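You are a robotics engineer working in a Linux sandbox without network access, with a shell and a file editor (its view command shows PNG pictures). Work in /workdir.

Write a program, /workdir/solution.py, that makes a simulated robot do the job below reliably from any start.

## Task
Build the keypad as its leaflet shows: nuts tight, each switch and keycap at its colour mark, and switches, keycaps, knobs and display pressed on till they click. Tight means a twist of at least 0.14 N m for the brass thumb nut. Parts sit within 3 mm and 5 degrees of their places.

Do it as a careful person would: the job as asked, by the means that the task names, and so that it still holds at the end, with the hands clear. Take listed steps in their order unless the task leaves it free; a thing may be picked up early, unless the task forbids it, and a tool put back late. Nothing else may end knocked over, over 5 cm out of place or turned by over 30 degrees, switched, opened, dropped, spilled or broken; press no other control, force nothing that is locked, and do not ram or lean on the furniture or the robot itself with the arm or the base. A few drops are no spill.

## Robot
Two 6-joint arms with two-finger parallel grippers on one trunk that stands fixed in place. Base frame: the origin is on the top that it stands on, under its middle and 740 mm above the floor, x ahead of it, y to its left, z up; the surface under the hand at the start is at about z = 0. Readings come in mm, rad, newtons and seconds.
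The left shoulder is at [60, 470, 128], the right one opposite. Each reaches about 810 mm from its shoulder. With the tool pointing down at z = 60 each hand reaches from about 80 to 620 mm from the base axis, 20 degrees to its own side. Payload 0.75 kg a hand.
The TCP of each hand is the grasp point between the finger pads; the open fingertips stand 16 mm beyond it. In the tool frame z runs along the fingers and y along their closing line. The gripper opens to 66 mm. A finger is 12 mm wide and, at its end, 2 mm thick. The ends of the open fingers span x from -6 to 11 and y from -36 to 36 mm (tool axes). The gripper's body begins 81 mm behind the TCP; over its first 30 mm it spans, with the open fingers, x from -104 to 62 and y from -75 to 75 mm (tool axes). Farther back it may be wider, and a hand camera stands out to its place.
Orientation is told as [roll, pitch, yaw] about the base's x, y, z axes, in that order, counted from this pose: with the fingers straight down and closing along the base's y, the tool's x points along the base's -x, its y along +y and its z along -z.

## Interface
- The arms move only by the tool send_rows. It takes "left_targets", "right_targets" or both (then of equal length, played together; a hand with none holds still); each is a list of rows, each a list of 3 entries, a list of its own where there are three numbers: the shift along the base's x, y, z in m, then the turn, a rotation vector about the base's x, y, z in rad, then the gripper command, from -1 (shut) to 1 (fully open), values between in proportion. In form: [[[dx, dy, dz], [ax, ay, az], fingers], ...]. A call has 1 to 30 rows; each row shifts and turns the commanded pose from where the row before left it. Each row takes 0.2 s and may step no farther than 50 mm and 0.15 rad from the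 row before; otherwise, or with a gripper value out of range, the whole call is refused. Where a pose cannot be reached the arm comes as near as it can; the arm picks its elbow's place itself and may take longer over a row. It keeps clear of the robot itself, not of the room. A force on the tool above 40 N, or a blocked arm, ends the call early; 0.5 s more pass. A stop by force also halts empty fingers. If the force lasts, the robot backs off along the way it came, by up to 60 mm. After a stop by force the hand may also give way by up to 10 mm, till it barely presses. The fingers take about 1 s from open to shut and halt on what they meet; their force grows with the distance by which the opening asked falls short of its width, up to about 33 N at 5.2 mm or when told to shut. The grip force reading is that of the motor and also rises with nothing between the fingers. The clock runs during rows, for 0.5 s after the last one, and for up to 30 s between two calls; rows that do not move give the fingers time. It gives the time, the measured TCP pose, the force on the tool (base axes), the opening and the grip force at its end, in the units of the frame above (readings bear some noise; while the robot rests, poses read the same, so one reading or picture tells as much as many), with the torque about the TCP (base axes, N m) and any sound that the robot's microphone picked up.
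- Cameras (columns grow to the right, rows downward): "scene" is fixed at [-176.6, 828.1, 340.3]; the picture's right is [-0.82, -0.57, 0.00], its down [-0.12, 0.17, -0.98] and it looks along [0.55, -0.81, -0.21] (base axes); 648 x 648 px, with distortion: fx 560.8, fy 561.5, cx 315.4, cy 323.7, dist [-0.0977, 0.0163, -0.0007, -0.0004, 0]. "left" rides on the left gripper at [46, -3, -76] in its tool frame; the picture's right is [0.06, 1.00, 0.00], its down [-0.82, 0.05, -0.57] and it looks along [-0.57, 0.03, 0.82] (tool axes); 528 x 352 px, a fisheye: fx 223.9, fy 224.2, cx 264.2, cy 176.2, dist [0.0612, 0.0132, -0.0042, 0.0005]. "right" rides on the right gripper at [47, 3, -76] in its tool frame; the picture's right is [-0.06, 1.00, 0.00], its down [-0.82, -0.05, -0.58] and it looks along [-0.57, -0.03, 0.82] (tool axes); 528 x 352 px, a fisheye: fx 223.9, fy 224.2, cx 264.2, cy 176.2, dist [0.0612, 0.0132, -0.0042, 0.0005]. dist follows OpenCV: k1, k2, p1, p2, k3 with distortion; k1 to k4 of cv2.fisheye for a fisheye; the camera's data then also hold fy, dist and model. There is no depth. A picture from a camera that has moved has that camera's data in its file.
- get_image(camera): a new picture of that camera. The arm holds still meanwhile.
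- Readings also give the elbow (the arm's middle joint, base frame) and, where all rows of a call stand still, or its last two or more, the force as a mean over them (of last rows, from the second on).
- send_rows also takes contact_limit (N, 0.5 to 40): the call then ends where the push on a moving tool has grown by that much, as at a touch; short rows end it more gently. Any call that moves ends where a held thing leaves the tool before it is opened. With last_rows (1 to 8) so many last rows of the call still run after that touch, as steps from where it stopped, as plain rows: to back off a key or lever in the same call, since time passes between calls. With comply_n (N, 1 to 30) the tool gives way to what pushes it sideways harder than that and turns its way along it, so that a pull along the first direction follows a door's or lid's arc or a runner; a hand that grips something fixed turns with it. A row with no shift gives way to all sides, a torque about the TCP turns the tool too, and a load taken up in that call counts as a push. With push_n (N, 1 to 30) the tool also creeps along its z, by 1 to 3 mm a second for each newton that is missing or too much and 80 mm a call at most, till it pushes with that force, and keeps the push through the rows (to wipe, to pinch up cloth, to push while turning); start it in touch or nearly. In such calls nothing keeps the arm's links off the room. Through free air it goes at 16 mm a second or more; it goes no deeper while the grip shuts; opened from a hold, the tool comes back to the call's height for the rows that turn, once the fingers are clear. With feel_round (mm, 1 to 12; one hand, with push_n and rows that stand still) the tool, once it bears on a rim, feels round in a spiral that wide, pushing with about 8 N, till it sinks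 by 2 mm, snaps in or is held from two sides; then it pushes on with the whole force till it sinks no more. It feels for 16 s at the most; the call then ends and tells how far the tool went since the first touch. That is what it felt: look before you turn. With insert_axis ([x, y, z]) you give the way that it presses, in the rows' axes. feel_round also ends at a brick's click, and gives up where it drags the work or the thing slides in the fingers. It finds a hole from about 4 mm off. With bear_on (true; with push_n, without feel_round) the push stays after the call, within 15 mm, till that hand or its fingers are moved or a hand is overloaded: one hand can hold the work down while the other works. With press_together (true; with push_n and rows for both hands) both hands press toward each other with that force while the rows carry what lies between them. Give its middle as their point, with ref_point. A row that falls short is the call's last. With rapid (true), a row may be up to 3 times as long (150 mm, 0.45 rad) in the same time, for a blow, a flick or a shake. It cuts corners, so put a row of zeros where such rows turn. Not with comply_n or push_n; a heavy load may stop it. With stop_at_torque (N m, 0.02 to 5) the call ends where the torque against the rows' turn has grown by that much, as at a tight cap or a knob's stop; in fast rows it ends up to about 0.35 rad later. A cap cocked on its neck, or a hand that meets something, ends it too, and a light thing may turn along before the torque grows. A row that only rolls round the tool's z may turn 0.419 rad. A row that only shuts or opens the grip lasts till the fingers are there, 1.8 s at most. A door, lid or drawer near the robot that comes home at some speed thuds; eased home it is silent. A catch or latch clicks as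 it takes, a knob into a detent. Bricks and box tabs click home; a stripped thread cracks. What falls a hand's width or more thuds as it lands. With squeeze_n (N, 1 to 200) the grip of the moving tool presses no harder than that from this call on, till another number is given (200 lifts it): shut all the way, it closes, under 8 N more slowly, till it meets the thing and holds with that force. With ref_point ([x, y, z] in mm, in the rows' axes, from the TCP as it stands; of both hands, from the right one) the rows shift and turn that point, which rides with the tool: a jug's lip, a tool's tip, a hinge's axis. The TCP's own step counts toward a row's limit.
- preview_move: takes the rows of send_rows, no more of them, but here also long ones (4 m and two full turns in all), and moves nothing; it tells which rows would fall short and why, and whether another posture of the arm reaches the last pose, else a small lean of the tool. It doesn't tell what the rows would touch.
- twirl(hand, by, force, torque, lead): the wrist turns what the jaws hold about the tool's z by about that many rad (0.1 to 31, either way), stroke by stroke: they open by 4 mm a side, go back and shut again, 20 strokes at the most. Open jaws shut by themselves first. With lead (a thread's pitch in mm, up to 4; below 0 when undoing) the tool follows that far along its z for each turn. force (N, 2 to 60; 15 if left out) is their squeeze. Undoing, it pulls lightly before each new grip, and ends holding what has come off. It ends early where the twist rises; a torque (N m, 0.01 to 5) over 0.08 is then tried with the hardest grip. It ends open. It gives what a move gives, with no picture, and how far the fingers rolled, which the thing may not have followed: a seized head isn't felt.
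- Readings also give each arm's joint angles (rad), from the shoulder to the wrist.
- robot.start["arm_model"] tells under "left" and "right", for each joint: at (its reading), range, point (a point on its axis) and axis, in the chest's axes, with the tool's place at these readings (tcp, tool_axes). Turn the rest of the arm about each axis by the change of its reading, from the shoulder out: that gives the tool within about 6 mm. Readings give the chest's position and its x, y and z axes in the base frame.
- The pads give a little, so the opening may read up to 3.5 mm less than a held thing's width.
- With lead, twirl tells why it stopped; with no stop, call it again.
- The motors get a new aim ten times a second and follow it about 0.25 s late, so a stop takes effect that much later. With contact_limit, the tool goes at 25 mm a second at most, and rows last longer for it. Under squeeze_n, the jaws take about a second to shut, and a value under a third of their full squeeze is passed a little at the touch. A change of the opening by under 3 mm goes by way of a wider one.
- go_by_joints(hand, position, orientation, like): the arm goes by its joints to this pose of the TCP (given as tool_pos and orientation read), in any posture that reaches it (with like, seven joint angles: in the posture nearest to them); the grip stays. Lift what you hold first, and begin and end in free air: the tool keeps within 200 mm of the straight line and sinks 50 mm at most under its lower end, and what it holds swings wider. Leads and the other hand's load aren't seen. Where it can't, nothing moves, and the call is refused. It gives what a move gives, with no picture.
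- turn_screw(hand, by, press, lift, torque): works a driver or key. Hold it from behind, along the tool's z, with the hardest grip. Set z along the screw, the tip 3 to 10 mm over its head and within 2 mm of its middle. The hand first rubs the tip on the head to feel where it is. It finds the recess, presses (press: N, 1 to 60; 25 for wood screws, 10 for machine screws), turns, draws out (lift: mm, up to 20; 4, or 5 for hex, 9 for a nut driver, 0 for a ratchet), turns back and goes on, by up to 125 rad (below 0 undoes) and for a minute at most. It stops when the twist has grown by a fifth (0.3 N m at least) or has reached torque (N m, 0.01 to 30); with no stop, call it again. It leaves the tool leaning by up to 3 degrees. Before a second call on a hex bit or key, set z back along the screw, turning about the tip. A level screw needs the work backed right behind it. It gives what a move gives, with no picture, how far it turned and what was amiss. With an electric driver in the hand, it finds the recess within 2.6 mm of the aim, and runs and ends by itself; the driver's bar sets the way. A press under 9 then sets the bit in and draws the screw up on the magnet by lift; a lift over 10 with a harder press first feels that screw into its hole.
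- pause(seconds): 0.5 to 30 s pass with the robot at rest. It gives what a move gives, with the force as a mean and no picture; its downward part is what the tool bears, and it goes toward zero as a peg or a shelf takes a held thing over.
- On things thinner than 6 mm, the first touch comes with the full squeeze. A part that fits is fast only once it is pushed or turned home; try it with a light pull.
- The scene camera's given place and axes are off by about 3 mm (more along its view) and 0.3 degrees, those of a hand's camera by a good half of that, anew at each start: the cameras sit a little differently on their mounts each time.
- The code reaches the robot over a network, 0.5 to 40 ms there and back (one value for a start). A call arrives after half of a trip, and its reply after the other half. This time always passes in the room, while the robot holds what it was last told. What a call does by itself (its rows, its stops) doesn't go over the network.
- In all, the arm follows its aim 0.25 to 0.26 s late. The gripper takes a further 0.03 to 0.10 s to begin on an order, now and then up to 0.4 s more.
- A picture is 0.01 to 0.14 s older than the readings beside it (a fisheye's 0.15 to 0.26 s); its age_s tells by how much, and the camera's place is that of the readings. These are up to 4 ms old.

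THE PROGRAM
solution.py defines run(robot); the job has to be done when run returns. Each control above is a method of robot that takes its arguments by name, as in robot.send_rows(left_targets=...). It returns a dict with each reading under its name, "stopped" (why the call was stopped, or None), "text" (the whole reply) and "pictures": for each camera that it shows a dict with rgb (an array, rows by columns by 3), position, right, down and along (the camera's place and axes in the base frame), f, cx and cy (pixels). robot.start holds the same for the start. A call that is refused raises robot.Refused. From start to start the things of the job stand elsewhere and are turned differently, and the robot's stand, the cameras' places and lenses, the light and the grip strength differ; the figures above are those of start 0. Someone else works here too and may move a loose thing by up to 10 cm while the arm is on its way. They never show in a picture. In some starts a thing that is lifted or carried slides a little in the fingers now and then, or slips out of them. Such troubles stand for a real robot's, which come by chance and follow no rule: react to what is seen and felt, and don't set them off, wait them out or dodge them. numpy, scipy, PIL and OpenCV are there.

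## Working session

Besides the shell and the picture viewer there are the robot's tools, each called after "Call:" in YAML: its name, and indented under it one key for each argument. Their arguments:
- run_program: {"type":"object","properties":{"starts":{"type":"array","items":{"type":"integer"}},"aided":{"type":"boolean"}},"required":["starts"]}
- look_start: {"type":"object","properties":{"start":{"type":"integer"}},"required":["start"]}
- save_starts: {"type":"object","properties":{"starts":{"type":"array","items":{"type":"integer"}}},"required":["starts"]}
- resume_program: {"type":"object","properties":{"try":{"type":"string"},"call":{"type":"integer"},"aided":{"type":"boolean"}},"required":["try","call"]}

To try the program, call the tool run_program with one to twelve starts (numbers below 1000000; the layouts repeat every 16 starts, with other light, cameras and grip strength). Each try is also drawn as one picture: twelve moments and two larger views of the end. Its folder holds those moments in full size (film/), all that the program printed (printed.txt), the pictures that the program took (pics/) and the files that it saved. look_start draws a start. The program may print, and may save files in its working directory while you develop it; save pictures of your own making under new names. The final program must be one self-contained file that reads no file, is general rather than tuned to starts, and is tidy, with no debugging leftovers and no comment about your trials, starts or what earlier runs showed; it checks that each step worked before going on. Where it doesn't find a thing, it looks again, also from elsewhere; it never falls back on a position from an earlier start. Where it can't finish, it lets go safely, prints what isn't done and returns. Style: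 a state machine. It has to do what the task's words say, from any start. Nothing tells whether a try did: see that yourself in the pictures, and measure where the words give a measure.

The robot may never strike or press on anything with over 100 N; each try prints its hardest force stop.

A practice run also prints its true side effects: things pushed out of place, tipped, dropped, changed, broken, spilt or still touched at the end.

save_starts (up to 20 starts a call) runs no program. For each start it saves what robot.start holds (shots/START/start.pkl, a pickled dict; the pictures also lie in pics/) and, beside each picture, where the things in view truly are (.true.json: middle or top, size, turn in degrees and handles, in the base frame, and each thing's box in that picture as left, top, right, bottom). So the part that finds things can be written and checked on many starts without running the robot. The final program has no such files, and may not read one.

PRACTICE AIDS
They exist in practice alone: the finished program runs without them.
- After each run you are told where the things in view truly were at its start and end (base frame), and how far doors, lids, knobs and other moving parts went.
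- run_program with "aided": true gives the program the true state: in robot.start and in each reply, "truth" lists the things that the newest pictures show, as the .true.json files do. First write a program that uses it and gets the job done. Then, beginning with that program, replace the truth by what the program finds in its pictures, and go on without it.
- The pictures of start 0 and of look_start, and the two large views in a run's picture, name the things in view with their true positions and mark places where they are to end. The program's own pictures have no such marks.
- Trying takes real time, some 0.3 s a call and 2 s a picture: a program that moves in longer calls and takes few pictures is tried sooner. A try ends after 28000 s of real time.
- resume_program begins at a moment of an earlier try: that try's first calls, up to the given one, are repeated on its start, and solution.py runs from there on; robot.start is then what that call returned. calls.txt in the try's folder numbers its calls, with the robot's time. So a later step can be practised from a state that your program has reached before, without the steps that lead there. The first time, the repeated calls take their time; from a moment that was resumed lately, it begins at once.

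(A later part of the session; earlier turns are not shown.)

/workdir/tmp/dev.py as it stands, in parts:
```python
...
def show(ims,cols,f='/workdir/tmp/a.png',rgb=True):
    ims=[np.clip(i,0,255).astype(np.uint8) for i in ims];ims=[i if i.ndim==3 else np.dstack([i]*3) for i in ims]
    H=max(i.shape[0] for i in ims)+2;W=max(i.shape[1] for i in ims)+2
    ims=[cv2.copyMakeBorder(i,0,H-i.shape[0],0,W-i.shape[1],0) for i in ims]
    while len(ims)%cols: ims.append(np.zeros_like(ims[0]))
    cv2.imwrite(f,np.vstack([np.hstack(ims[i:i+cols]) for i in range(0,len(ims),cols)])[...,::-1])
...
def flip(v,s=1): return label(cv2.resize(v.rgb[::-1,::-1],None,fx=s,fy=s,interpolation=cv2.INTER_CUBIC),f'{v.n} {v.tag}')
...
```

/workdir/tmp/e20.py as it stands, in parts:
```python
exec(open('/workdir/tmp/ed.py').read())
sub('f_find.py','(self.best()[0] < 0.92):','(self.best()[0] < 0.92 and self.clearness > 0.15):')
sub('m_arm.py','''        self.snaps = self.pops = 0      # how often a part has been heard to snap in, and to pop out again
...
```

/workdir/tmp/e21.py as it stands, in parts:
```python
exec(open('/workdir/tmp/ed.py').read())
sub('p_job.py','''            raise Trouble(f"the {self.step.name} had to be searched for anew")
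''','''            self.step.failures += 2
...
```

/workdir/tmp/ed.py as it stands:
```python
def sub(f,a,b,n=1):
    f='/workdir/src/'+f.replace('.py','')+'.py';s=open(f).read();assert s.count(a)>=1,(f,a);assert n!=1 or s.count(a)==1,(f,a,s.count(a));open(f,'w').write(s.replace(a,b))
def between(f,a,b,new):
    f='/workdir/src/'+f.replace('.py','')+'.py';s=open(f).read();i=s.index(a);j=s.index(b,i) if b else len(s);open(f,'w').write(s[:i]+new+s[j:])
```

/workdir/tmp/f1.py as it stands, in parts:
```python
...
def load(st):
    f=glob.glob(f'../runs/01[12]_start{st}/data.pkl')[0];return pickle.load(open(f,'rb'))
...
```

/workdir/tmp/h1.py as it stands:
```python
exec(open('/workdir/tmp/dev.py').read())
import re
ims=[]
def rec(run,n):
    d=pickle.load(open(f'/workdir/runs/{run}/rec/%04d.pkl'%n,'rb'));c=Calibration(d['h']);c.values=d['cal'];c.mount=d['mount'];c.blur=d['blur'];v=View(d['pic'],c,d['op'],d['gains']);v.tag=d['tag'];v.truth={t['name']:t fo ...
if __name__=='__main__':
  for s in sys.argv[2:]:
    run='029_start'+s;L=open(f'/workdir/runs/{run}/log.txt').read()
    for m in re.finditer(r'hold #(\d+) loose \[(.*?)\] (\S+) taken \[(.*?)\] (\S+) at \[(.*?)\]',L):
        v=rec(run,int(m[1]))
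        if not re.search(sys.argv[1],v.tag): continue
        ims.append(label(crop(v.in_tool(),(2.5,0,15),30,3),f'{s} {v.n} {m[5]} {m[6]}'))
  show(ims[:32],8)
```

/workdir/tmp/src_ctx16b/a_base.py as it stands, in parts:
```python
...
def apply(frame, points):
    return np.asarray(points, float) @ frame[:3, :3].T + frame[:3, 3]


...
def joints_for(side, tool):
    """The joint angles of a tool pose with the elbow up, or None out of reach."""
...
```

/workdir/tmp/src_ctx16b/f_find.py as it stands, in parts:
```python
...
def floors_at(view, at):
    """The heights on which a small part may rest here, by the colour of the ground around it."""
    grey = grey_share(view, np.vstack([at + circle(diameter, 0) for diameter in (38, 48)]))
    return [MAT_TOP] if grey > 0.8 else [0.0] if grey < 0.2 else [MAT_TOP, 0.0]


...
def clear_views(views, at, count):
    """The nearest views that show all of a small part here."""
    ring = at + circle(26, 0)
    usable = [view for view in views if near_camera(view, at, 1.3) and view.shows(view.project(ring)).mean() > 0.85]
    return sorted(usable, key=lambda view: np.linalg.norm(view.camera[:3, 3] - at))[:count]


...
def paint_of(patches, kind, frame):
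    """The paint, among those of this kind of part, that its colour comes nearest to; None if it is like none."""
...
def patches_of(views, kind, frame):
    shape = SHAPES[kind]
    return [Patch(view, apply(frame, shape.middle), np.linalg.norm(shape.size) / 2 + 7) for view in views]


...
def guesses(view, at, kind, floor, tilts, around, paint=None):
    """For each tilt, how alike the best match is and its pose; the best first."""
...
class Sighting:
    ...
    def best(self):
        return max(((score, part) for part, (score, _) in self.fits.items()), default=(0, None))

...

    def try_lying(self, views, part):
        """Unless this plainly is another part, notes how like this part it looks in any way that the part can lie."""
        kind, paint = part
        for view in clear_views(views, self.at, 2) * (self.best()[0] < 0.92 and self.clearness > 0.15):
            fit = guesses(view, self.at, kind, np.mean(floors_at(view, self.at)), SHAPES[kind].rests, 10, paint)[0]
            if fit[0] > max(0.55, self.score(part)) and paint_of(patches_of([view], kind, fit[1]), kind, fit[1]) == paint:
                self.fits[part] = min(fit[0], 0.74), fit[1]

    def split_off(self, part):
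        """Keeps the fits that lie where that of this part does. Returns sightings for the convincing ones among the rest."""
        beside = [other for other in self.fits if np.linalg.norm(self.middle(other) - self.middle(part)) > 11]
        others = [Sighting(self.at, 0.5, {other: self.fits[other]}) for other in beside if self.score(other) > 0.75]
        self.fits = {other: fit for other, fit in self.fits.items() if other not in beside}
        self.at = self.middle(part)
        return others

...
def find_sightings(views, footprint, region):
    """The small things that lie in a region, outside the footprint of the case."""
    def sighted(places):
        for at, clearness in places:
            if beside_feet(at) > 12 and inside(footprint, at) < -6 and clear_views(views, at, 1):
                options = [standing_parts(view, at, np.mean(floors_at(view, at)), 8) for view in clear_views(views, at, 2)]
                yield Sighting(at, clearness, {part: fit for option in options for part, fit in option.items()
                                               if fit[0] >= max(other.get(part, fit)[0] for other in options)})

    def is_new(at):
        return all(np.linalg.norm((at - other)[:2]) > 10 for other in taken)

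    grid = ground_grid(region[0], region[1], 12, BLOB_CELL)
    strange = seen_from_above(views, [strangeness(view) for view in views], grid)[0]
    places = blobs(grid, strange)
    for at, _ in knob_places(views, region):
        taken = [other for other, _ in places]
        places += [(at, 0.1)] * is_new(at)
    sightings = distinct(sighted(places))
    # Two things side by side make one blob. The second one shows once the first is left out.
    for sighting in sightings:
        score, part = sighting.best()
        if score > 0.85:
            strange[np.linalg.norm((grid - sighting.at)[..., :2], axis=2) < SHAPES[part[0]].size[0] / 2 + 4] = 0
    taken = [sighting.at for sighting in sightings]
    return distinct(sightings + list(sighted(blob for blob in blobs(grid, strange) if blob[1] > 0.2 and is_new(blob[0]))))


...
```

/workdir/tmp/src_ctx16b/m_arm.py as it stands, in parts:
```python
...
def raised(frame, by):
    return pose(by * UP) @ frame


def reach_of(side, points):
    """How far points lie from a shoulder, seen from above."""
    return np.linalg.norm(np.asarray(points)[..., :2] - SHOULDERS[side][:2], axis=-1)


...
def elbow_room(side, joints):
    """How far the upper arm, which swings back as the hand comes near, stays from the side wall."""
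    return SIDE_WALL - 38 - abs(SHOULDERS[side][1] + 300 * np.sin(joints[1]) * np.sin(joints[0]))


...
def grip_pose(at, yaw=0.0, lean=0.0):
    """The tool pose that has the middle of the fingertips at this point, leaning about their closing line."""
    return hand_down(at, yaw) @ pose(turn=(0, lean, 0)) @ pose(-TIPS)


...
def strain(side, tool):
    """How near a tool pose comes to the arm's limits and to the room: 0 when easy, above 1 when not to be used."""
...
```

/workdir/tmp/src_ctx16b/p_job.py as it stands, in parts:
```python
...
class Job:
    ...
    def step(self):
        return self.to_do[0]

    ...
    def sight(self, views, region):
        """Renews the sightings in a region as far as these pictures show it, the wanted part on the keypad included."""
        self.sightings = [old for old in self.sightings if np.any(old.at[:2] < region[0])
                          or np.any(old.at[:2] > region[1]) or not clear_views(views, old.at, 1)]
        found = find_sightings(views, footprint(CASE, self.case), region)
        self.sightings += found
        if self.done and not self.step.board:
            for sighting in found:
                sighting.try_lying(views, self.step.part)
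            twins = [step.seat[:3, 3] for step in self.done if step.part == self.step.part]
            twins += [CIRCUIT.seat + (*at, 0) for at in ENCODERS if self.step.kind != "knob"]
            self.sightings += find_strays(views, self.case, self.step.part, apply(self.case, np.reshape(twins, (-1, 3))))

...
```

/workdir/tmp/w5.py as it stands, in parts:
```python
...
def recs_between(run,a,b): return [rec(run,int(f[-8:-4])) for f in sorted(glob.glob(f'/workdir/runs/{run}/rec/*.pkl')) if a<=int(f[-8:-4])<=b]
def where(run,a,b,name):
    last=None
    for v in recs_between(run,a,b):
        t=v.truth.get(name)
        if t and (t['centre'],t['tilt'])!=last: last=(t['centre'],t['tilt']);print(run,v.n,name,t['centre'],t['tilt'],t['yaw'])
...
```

```bash
cd /workdir; cat > tmp/e22.py <<'E'
exec(open('/workdir/tmp/ed.py').read())
between('f_find.py','    def try_lying(self, views, part):','    def split_off(','''    def try_lying(self, views, part):
        """Notes how like this part it looks, in any way that the part can lie."""
        kind, paint = part
        for view in clear_views(views, self.at, 2):
            score, frame = guesses(view, self.at, kind, np.mean(floors_at(view, self.at)), SHAPES[kind].rests, 10, paint)[0]
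            if score > max(0.55, self.score(part)) and paint_of(patches_of([view], kind, frame), kind, frame) == paint:
                self.fits[part] = min(score, 0.74), frame

''')
sub('p_job.py','''                sighting.try_lying(views, self.step.part)
''','''                if sighting.best()[0] < 0.92 and sighting.score(self.step.part) < 0.74 and sighting.clearness > 0.15:
                    sighting.try_lying(views, self.step.part)
''')
sub('f_find.py','places += [(at, 0.1)] * is_new(at)','places += [(at, 0.1)] if is_new(at) else []')
E
python3 tmp/e22.py; grep -n "\] \* (\|\] \* [a-z]\|) \* (.*[<>]" src/*.py | grep -v "#dbg" | cut -c1-170; . tmp/f.sh; f 034_start145 610 880 220 | grep -v "Traceback\|File \|^    [a-z^~]\|TypeError\|^$\|\^\^" | head -90
```

```text
src/a_base.py:152:        sag = [0, values[6] * (np.sin(joints[1] + 0.2) + 0.6 * forearm - 1), values[7] * (forearm - 0.8), 0, 0, 0]
src/b_view.py:37:    profile = sample(score, pixels[:, None] + normals[:, None] * steps[None, :, None])
src/b_view.py:102:        return self.centre + self.focal * local[..., :2] * stretch[..., None]
src/c_align.py:48:                colours.extend([index] * (len(rays) - len(colours)))
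src/e_small.py:26:        shade = np.clip((colours - gloss) @ toward, least, most)[..., None] * colour
src/e_small.py:100:        self.cells = (cell[:, None] * self.size + cell).ravel()
src/e_small.py:144:        rest = (self.rgb - cover[..., :1] * background).reshape(-1, 3)
src/f_find.py:110:            template -= side[..., None] * np.float32(0.6 * np.array([(axis ** 2).real, (axis ** 2).imag]))
src/m_arm.py:197:        return self.follow(aims + aims[-1:] * rest, **options)
src/p_job.py:76:        missing += ["a part that popped out and did not click again"] * (self.right.clicks() < len(self.pressed()))
src/p_job.py:141:            views = [self.look_past(view) for view in look_from(self.arm, SURVEYS[self.arm.side] * all_over)]
src/p_job.py:162:        rounds = [(4, NEAR, True), (4, WIDE, True)] + [(1.5, NEAR, False)] * (now < self.case_seen + 90)
src/p_job.py:366:        nuts = [step for step in self.done if not step.board and step.kind == "nut" and step.seat[0, 3] * end > 0]
src/p_job.py:758:        all_taken = [SNAP] * (2 if step.kind == "cap" else 1)
find_part green switch #618 t=1176 cpu=117 wall=1855
TROUBLE the right hand cannot look at [ 106. -355.   12.] 
  awkward 0.43 goal None None
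find_part green switch #622 t=1179 cpu=117 wall=1858
  inspect ('switch', 'green') [ 329. -133.   12.] [624, 626]  {} 
find_part green switch #626 t=1187 cpu=122 wall=1874
                ~~~~~~~~~~~~~~~~~~~~~~~~~~~~~~~^~~~~~~~~~~~~~~~~~~~~~~~~~~~~~~~~~~~~~~~~~~~~~~~~~~
  awkward 0.43 goal None None
find_part green switch #676 t=1289 cpu=136 wall=2006
  #679 send_rows  | right hand out of reach, approached as far as the arm can: row 18 (row 18: the arm would meet the robot's body; short by 13.0 mm and 0.0 rad)
TROUBLE the right arm was stopped on its way: out of reach 
  awkward 0.43 goal None None
find_part green switch #681 t=1296 cpu=136 wall=2011
                ~~~~~~~~~~~~~~~~~~~~~~~~~~~~~~~^~~~~~~~~~~~~~~~~~~~~~~~~~~~~~~~~~~~~~~~~~~~~~~~~~~
  awkward 0.43 goal None None
find_part green switch #731 t=1391 cpu=148 wall=2118
TROUBLE the right hand cannot look at [ 104. -355.    8.] 
  awkward 0.43 goal None None
find_part green switch #735 t=1394 cpu=148 wall=2122
                ~~~~~~~~~~~~~~~~~~~~~~~~~~~~~~~^~~~~~~~~~~~~~~~~~~~~~~~~~~~~~~~~~~~~~~~~~~~~~~~~~~
  awkward 0.43 goal None None
find_part green switch #785 t=1492 cpu=161 wall=2246
  #792 send_rows  | right hand out of reach, approached as far as the arm can: row 2 (row 2: the arm would meet the robot's body; short by 12.0 mm and 0.0 rad)
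TROUBLE the right arm was stopped on its way: out of reach 
  awkward 0.43 goal None None
find_part green switch #794 t=1502 cpu=162 wall=2256
                ~~~~~~~~~~~~~~~~~~~~~~~~~~~~~~~^~~~~~~~~~~~~~~~~~~~~~~~~~~~~~~~~~~~~~~~~~~~~~~~~~~
  awkward 0.43 goal None None
find_part green switch #844 t=1601 cpu=176 wall=2373
  inspect ('switch', 'green') [ 104. -354.    4.] [848, 852]  {'swigre': 1.09, 'capgre': 0.96} [ 104.3 -354.2   -3. ] [-1.7  1.4 46.3]
pick_part green switch #852 t=1609 cpu=182 wall=2388
  grip cost 3.24 direct False gap 39.0 [ 106.4 -341.8   22.4] [-0.  30.  80.6]
  pre #857 [ 104.1 -354.     0. ] [ 0.   0.  45.9] 1.05
  pre #860 [ 104.1 -353.5    0. ] [ 0.   0.  46.4] 1.03
  shut 13.3 off [-1.55  0.11 -1.3   0.   -0.01 -0.  ]
  #867 send_rows  | stopped in row 3 (right hand): the held thing left the tool; the commanded pose is now the measured one
TROUBLE the green switch is no longer in the hand 
  #868 send_rows  | right hand out of reach, approached as far as the arm can: row 4 (row 4: the arm would meet the robot's body; short by 13.0 mm and 0.0 rad)
lose_part green switch #868 t=1640 cpu=183 wall=2415
the green switch slipped out of the fingers
  #876 send_rows  | right hand out of reach, approached as far as the arm can: row 15 (row 15: the arm would meet the robot's body; short by 3.0 mm and 0.0 rad)
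TROUBLE the right arm was stopped on its way: out of reach 
  awkward 0.43 goal None None
find_part green switch #878 t=1655 cpu=184 wall=2427
                ~~~~~~~~~~~~~~~~~~~~~~~~~~~~~~~^~~~~~~~~~~~~~~~~~~~~~~~~~~~~~~~~~~~~~~~~~~~~~~~~~~
```

```bash
cd /workdir; awk '/#618 t=/,/#622 t=/' runs/034_start145/log.txt | cut -c1-260; awk '/#676 t=/,/#681 t=/' runs/034_start145/log.txt | cut -c1-260; awk '/#785 t=/,/#794 t=/' runs/034_start145/log.txt | cut -c1-230; awk '/#844 t=/,/#868 t=/' runs/034_start145/log.txt | cut -c1-230; sed -n 858,868p runs/034_start145/calls.txt | cut -c1-300; python3 - <<'E'
import sys
sys.argv=['x']
exec(open('/workdir/tmp/w5.py').read())
V=recs_between('034_start145',845,900);print([v.n for v in V]);where('034_start145',0,2000,'green key switch')
show([flip(v) for v in V[:6]],3)
E
```

```text
find_part green switch #618 t=1176 cpu=117 wall=1855
  #619 preview_move  | right hand would fall short: row 18, 19 (row 18: the arm would meet the robot's body; short by 11.0 mm and 0.0 rad; no clear posture reaches the last pose from here; it does with the tool turned by [0
  #620 preview_move  | right hand would fall short: row 22 (row 22: the arm would meet the robot's body; short by 11.0 mm and 0.0 rad; another posture of the arm reaches the last pose)
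TROUBLE the right hand cannot look at [ 106. -355.   12.] 
trouble in find_part: the right hand cannot look at [ 106. -355.   12.]
recover green switch #620 t=1176 cpu=117 wall=1856
  awkward 0.43 goal None None
find_part green switch #622 t=1179 cpu=117 wall=1858
find_part green switch #676 t=1289 cpu=136 wall=2006
  #677 preview_move  | right hand would fall short: row 21, 22 (row 21: the arm would meet the robot's body; short by 10.0 mm and 0.0 rad; no clear posture reaches the last pose from here; it does with the tool turned by [-
  #678 preview_move  | every row is in reach
  #679 send_rows  | right hand out of reach, approached as far as the arm can: row 18 (row 18: the arm would meet the robot's body; short by 13.0 mm and 0.0 rad)
TROUBLE the right arm was stopped on its way: out of reach 
trouble in find_part: the right arm was stopped on its way: out of reach
recover green switch #679 t=1293 cpu=136 wall=2009
  awkward 0.43 goal None None
find_part green switch #681 t=1296 cpu=136 wall=2011
find_part green switch #785 t=1492 cpu=161 wall=2246
  #786 preview_move  | right hand would fall short: row 21, 22 (row 21: the arm would meet the robot's body; short by 10.0 mm and 0.0 rad; no clear posture reaches the last pose from here; it does with the tool turned by [-
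  #787 preview_move  | every row is in reach
  #790 preview_move  | right hand would fall short: row 15, 16 (row 15: the arm would meet the robot's body; short by 9.0 mm and 0.0 rad; no clear posture reaches the last pose from here; it does with the tool turned by [-0
  #791 preview_move  | every row is in reach
  #792 send_rows  | right hand out of reach, approached as far as the arm can: row 2 (row 2: the arm would meet the robot's body; short by 12.0 mm and 0.0 rad)
TROUBLE the right arm was stopped on its way: out of reach 
trouble in find_part: the right arm was stopped on its way: out of reach
recover green switch #792 t=1500 cpu=162 wall=2255
  awkward 0.43 goal None None
find_part green switch #794 t=1502 cpu=162 wall=2256
find_part green switch #844 t=1601 cpu=176 wall=2373
  #845 preview_move  | right hand would fall short: row 21, 22 (row 21: the arm would meet the robot's body; short by 10.0 mm and 0.0 rad; no clear posture reaches the last pose from here; it does with the tool turned by [-
  #846 preview_move  | every row is in reach
  #849 preview_move  | right hand would fall short: row 15, 16 (row 15: the arm would meet the robot's body; short by 9.0 mm and 0.0 rad; no clear posture reaches the last pose from here; it does with the tool turned by [-0
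  #850 preview_move  | every row is in reach
  inspect ('switch', 'green') [ 104. -354.    4.] [848, 852]  {'swigre': 1.09, 'capgre': 0.96} [ 104.3 -354.2   -3. ] [-1.7  1.4 46.3]
pick_part green switch #852 t=1609 cpu=182 wall=2388
  #853 preview_move  | right hand would fall short: row 15, 16, 17, 18 (row 15: the arm would meet the robot's body; short by 9.0 mm and 0.0 rad; another posture of the arm reaches the last pose)
  #854 preview_move  | right hand would fall short: row 15, 16, 17, 18 (row 15: the arm would meet the robot's body; short by 13.0 mm and 0.0 rad; another posture of the arm reaches the last pose)
  #855 preview_move  | every row is in reach
  grip cost 3.24 direct False gap 39.0 [ 106.4 -341.8   22.4] [-0.  30.  80.6]
  pre #857 [ 104.1 -354.     0. ] [ 0.   0.  45.9] 1.05
    land 0 [-0.2 -1.3  0.8 -0.1  0.1  0.2]
    land 1 [ 0.2  0.6 -0.6  0.1 -0.2 -0.4]
  pre #860 [ 104.1 -353.5    0. ] [ 0.   0.  46.4] 1.03
    land 0 [-0.   0.8  0.9  0.   0.2  0.1]
    land 1 [-0.7 -1.1 -0.7 -0.3 -0.1 -0.2]
    land 2 [-0.  -0.2  0.2 -0.  -0.1 -0.2]
  shut 13.3 off [-1.55  0.11 -1.3   0.   -0.01 -0.  ]
  #867 send_rows  | stopped in row 3 (right hand): the held thing left the tool; the commanded pose is now the measured one
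TROUBLE the green switch is no longer in the hand 
trouble in pick_part: the green switch is no longer in the hand
recover green switch #867 t=1638 cpu=183 wall=2414
  #868 send_rows  | right hand out of reach, approached as far as the arm can: row 4 (row 4: the arm would meet the robot's body; short by 13.0 mm and 0.0 rad)
lose_part green switch #868 t=1640 cpu=183 wall=2415
858 1621.3 s send_rows
859 1624.5 s send_rows
860 1624.5 s get_image
861 1627.8 s send_rows
862 1630.9 s send_rows
863 1634.0 s send_rows
864 1635.2 s send_rows
865 1636.1 s send_rows
866 1637.4 s send_rows
867 1638.5 s send_rows
868 1639.9 s send_rows
[848, 852, 857, 860, 873, 880, 882, 884, 886, 888, 890, 892, 894, 896, 898, 900]
034_start145 3 green key switch [99.0, -360.0, 7.0] 0 45.0
034_start145 873 green key switch [83.0, -402.0, 7.0] 0 -33.0
```

View /workdir/tmp/a.png

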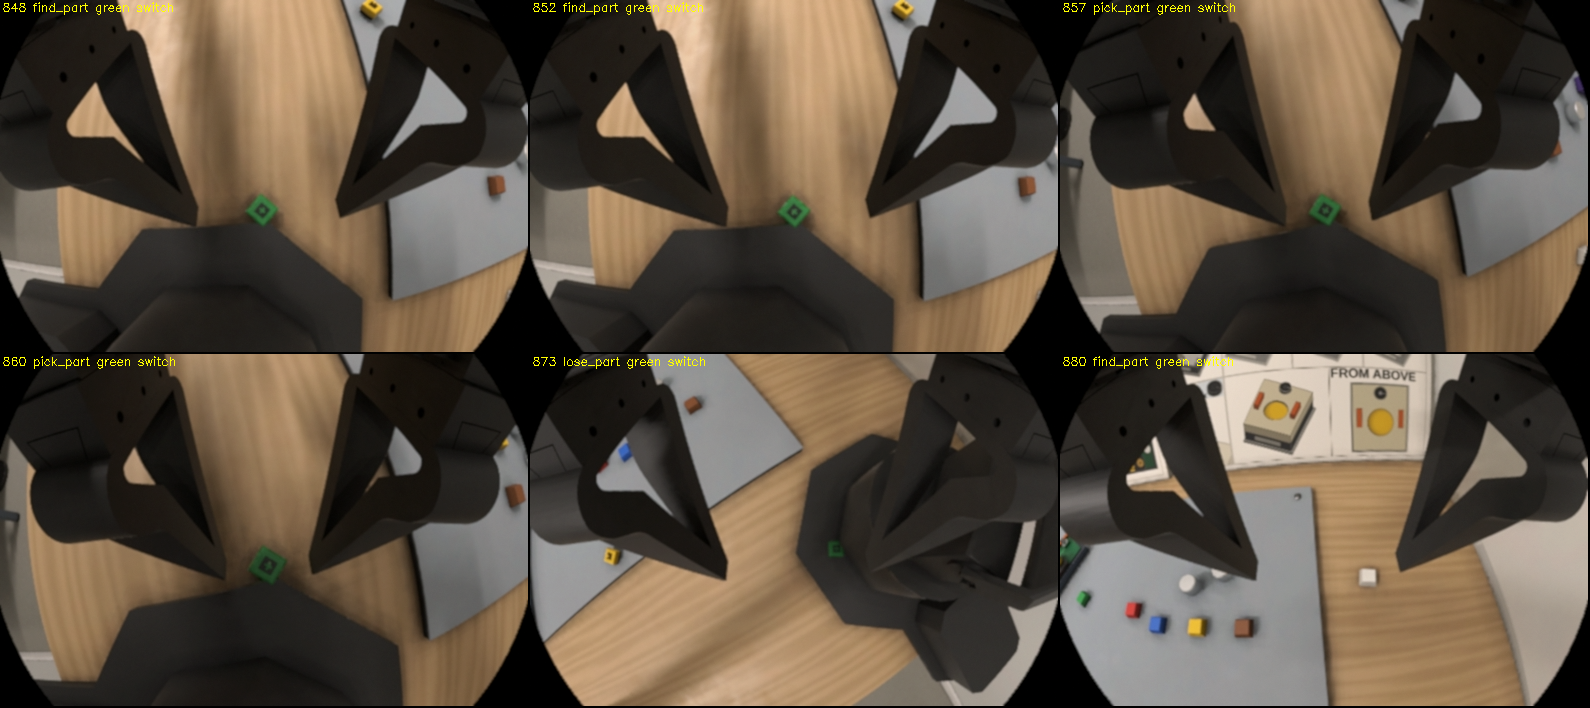

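```bash
cd /workdir; ls runs/030_*/ runs/031_*/ | head -40; grep -ln "030_start" tmp/*.py; grep -n "^TIPS" src/*.py; python3 - <<'E'
import pickle,glob
f=glob.glob('/workdir/shots/*/start.pkl')[0];S=pickle.load(open(f,'rb'));print([j['range'] for j in S['arm_model']['right']['joints']] if 'joints' in S['arm_model']['right'] else S['arm_model']['right'])
E
```

```text
runs/030_start0/:
calls.txt
film.png
log.txt
prev.pkl
printed.txt
solution.py

runs/030_start1/:
calls.txt
film.png
log.txt
prev.pkl
printed.txt
solution.py

runs/030_start10/:
calls.txt
film.png
log.txt
prev.pkl
printed.txt
solution.py

runs/030_start11/:
calls.txt
film.png
log.txt
prev.pkl
printed.txt
solution.py

runs/030_start13/:
calls.txt
film.png
log.txt
prev.pkl
printed.txt
solution.py

tmp/g3.py
src/b_view.py:5:TIPS = np.array([3.5, 0, 16.2])     # the middle of the fingertips in the tool's frame
{'at': [0.52901, -0.22672, 0.0, 1.4776, -0.00017, 1.90869, 0.52901], 'range': [[-3.05433, 3.05433], [-1.81514, 1.22173], [0.0, 0.0], [0.03491, 3.10669], [-3.05433, 3.05433], [-1.8326, 2.19911], [-3.05433, 3.05433]], 'point': [[60.0, -470.0, -48.0], [60.0, -470.0, 0.0], [60.0, -470.0, 0.0], [51.9, -474.8, 305.7], [215.8, -378.9, 368.6], [297.7, -331.0, 400.1], [296.1, -332.0, 295.4]], 'axis': [[0.0, 0.0, 1.0], [-0.5047, 0.8633, 0.0], [0.0, 0.0, 0.0], [-0.5047, 0.8633, 0.0], [0.8195, 0.4791, 0.3145], [-0.5047, 0.8633, -0.0001], [-0.0155, -0.0092, -0.9998]], 'slides': [False, False, False, False, False, False, False], 'tcp': [294.7, -332.9, 200.4], 'tool_axes': [[-0.9999, 0.0009, 0.0147], [0.0007, 1.0, -0.0092], [-0.0147, -0.0092, -0.9999]]}
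```

```bash
cd /workdir; cat runs/030_start0/solution.py | tail -30; cat tmp/g3.py; head -c 600 runs/030_start0/log.txt
```

```text
exec(open('/workdir/tmp/harness.py').read())
def run(robot):
    rng=np.random.default_rng(start_no());a=Arm(robot,'right');a.take_command();out=[];t0=time.time()
    while len(out)<330 and time.time()-t0<240:
        if rng.random()<.8:
            r,az=rng.uniform(110,190),rng.uniform(-.3,1.95);at=np.r_[60+r*np.cos(az),-470+r*np.sin(az),rng.choice([6,14])];away=np.array([np.cos(az),np.sin(az),0])*(300-r)
        else:
            r,az=rng.uniform(85,170),rng.uniform(-1.45,0);at=np.r_[r*np.cos(az),r*np.sin(az),6];away=np.array([np.cos(az),np.sin(az),0])*(250-r)
        yaw,lean,side=rng.uniform(-np.pi,np.pi),rng.uniform(-1,1)*(rng.random()<.75),rng.uniform(-.5,.5)*(rng.random()<.3)
        T=hand_down(at,yaw)@pose(turn=(0,lean,0))@pose(turn=(side,0,0))@pose((-FINGER_MIDDLE,0,-FINGERTIP))
        j=joints_for('right',T)
        if j is None or abs(j[3])>1.6 or j[4]>2.1 or j[4]<.2 or abs(j[5])>2.95 or j[2]>2.95 or reach_of('right',apply(T,(0,0,-200)))<110: continue
        W=pose(away+100*UP)@T
        if joints_for('right',W) is None: continue
        a.gap=float(rng.choice([24,32,66]))
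        pre=sweep('right',a.aim,W,400);pre=pre[::-max(1,len(pre)//5)][::-1]
        aims=pre+[raised(T,h) for h in (100,70,35,0)]
        try: r=robot.preview_move(**a.rows(aims))['text']
        except robot.Refused as e: r='REFUSED '+str(e)
        out.append(dict(T=T,gap=a.gap,n=len(pre),text=r,yaw=yaw,lean=lean,side=side,at=at))
    pickle.dump(out,open('prev.pkl','wb'));print(len(out))
exec(open('/workdir/tmp/dev.py').read())
import re,collections
D=[]
for f in glob.glob('/workdir/runs/030_start*/prev.pkl'):
    for d in pickle.load(open(f,'rb')): d['st']=f.split('start')[1].split('/')[0];D.append(d)
C=collections.Counter()
S=[]
for d in D:
    t=d['text'];m=re.search(r'short: row ([\d, ]+) \(row (\d+): ([^;]*); short by ([\d.]+) mm',t)
    d['rows']=[int(x)-d['n'] for x in m[1].split(',')] if m else []
    d['why']=m[3] if m else ('ok' if 'every row' in t else t[:80]);d['by']=float(m[4]) if m else 0
    C[d['why'],tuple(r for r in d['rows'] if r>0),any(r<=0 for r in d['rows'])]+=1
if __name__=='__main__':
    for k,v in C.most_common(25): print(v,k)
    print([d['text'] for d in D if d['rows']][3])
```

```bash
cd /workdir; cat > tmp/g9.py <<'E'
__name__='x'
exec(open('/workdir/tmp/g3.py').read())
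def off_foot(T,B=HAND_BALLS,R=82,H=70):
    b=apply(T,B[:,:3]);return (np.hypot(np.maximum(reach_of('right',b)-R,0),np.maximum(b[:,2]-H,0))-B[:,3]).min()
X=[]
for d in D:
    if np.hypot(*d['at'][:2])<200 or any(r<=0 for r in d['rows']) or not (d['why']=='ok' or 'body' in d['why']): continue
    for k,h in enumerate((100,70,35,0),1):
        T=raised(d['T'],h);j=joints_for('right',T)
        if j is None or j[2]>3.08 or j[4]>2.18: break
        X.append((T,k in d['rows'],d['gap'],h,d['lean']))
        if k in d['rows']: break
o=np.array([off_foot(x[0]) for x in X]);bad=np.array([x[1] for x in X]);gap=np.array([x[2] for x in X]);h=np.array([x[3] for x in X])
E=[-99,-10,-6,-4,-2,-1,0,1,2,4,6,10,15,25,999]
for name,m in [('all',gap>0)]+[('gap%d'%g,gap==g) for g in (24,66)]+[('h%d'%g,h==g) for g in (0,35,70,100)]:
    print(name,' '.join('%g:%d/%d'%(a,bad[m&(o>=a)&(o<b)].sum(),(m&(o>=a)&(o<b)).sum()) for a,b in zip(E,E[1:])))
P=np.array([104.1,-353.5,6])
for yaw in (46,56,69):
  for lean in (20,30,40,50,60):
    T=grip_pose(P,np.radians(yaw),np.radians(lean));j=joints_for('right',T);j2=joints_for('right',raised(T,67))
    print(yaw,lean,'off %.1f'%off_foot(T),'strain %.2f'%strain('right',T),j,'elbow %.0f'%elbow_room('right',j),j2[3:5])
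E
python3 tmp/g9.py; sed -n 112,170p src/a_base.py
```

```text
all -99:809/824 -10:351/413 -6:158/224 -4:151/246 -2:67/125 -1:55/139 0:43/103 1:43/120 2:73/284 4:48/275 6:34/559 10:21/802 15:15/1637 25:0/3807
gap24 -99:252/257 -10:126/144 -6:48/69 -4:43/72 -2:20/41 -1:14/39 0:12/28 1:22/46 2:31/110 4:18/85 6:14/178 10:8/264 15:6/537 25:0/1256
gap66 -99:252/257 -10:105/125 -6:50/73 -4:55/87 -2:23/41 -1:24/49 0:18/40 1:8/35 2:18/88 4:9/84 6:10/169 10:8/280 15:5/561 25:0/1272
h0 -99:94/99 -10:79/95 -6:40/56 -4:36/58 -2:11/28 -1:18/42 0:11/27 1:4/27 2:20/78 4:8/72 6:10/149 10:2/148 15:1/238 25:0/344
h35 -99:387/392 -10:120/132 -6:59/73 -4:42/69 -2:20/40 -1:13/36 0:13/30 1:11/35 2:22/91 4:11/78 6:5/143 10:2/202 15:2/358 25:0/489
h70 -99:328/333 -10:152/186 -6:59/94 -4:69/113 -2:36/57 -1:23/59 0:18/45 1:23/49 2:28/98 4:18/100 6:10/210 10:2/252 15:0/444 25:0/894
h100 -99:0/0 -10:0/0 -6:0/1 -4:4/6 -2:0/0 -1:1/2 0:1/1 1:5/9 2:3/17 4:11/25 6:9/57 10:15/200 15:12/597 25:0/2080
46 20 off -5.7 strain 1.90 [ 1.05 -0.19  2.62  0.1   1.06  0.19] elbow 57 [0.09 1.37]
46 30 off -1.2 strain 1.36 [ 1.02 -0.04  2.53  0.12  1.17  0.14] elbow 98 [0.11 1.46]
46 40 off 2.7 strain 5.12 [0.99 0.12 2.44 0.13 1.28 0.11] elbow 137 [0.12 1.55]
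46 50 off 6.0 strain 14.73 [0.98 0.27 2.35 0.13 1.39 0.09] elbow 172 [0.13 1.64]
46 60 off 8.5 strain 29.71 [0.96 0.41 2.27 0.14 1.5  0.07] elbow 205 [0.14 1.72]
56 20 off -0.1 strain 1.02 [ 1.12 -0.19  2.61  0.06  1.06  0.11] elbow 57 [0.05 1.38]
56 30 off 4.4 strain 0.69 [ 1.1  -0.03  2.51  0.07  1.17  0.08] elbow 100 [0.06 1.47]
56 40 off 8.4 strain 4.65 [1.09 0.13 2.42 0.07 1.29 0.06] elbow 140 [0.07 1.56]
56 50 off 11.6 strain 14.42 [1.08 0.27 2.34 0.08 1.4  0.05] elbow 178 [0.08 1.65]
56 60 off 14.2 strain 29.52 [1.07 0.42 2.26 0.08 1.52 0.04] elbow 213 [0.08 1.74]
69 20 off 6.5 strain 0.32 [ 1.21 -0.18  2.61  0.    1.07  0.  ] elbow 56 [0.   1.38]
69 30 off 10.9 strain 0.27 [ 1.21 -0.02  2.51  0.    1.18  0.  ] elbow 101 [0.   1.47]
69 40 off 14.8 strain 4.45 [1.21 0.13 2.42 0.   1.29 0.  ] elbow 143 [0.   1.56]
69 50 off 18.0 strain 14.37 [1.21 0.28 2.33 0.   1.41 0.  ] elbow 184 [0.   1.65]
69 60 off 20.5 strain 29.52 [1.21 0.42 2.25 0.   1.52 0.  ] elbow 221 [0.   1.74]

def chain(side, joints):
    """The tool's pose, and the axis and place of each joint."""
    frame, axes, places = pose(SHOULDERS[side]), [], []
    for angle, (offset, axis) in zip(joints, LINKS):
        frame = frame @ pose(offset, angle * np.eye(3)[axis])
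        axes.append(frame[:3, axis])
        places.append(frame[:3, 3])
    return frame @ pose((0, 0, WRIST_TO_TCP)), np.array(axes), np.array(places)


def joints_for(side, tool):
    """The joint angles of a tool pose with the elbow up, or None out of reach."""
    wrist = tool[:3, 3] - WRIST_TO_TCP * tool[:3, 2] - SHOULDERS[side]
    upper, lower, crook = np.hypot(59.55, 300), 300.0, np.arctan2(59.55, 300)
    span = np.linalg.norm(wrist)
    if not 60 < span < upper + lower:
        return None
    bend = np.arccos((span ** 2 - upper ** 2 - lower ** 2) / (2 * upper * lower))
    lean = np.arccos(wrist[2] / span) - np.arctan2(lower * np.sin(bend), upper + lower * np.cos(bend))
    swing = np.arctan2(wrist[1], wrist[0])
    rest = (inverse(level((0, 0, 0), swing) @ pose(turn=(0, lean + bend, 0))) @ tool)[:3, :3]
    return np.array([swing, lean - crook, bend + crook, np.arctan2(rest[1, 2], rest[0, 2]),
                     np.arccos(np.clip(rest[2, 2], -1, 1)), np.arctan2(rest[2, 1], -rest[2, 0])])


class Calibration:
    """How an arm's true pose differs from its readings, where its camera truly sits and how it blurs."""

    # Joint offsets, sag of shoulder and elbow, lean and height of the stand.
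    SPREADS = np.array([0.02, 0.02, 0.02, 0.05, 0.05, 0.05, 0.008, 0.008, 0.004, 0.004, 1.0])

    def __init__(self, side):
        self.side = side
        self.values = np.zeros(len(self.SPREADS))
        self.mount, self.blur = MOUNTS[side], 1.0

    def true_pose(self, joints, values=None):
        values = self.values if values is None else values
        forearm = np.sin(joints[1] + joints[2])
        sag = [0, values[6] * (np.sin(joints[1] + 0.2) + 0.6 * forearm - 1), values[7] * (forearm - 0.8), 0, 0, 0]
        shoulder = SHOULDERS[self.side]
        stand = pose(shoulder + (0, 0, values[10]), (values[8], values[9], 0)) @ pose(-shoulder)
        return stand @ chain(self.side, joints + values[:6] + sag)[0]

    def to_true(self, read):
        return self.true_pose(joints_for(self.side, read))

    def to_read(self, true):
        """The pose that the readings show when the tool is truly here, or None out of reach."""
        read = true
        for _ in range(6):
            joints = joints_for(self.side, read)
            if joints is None:
                return None
            read = read @ inverse(self.true_pose(joints)) @ true
        return read
```

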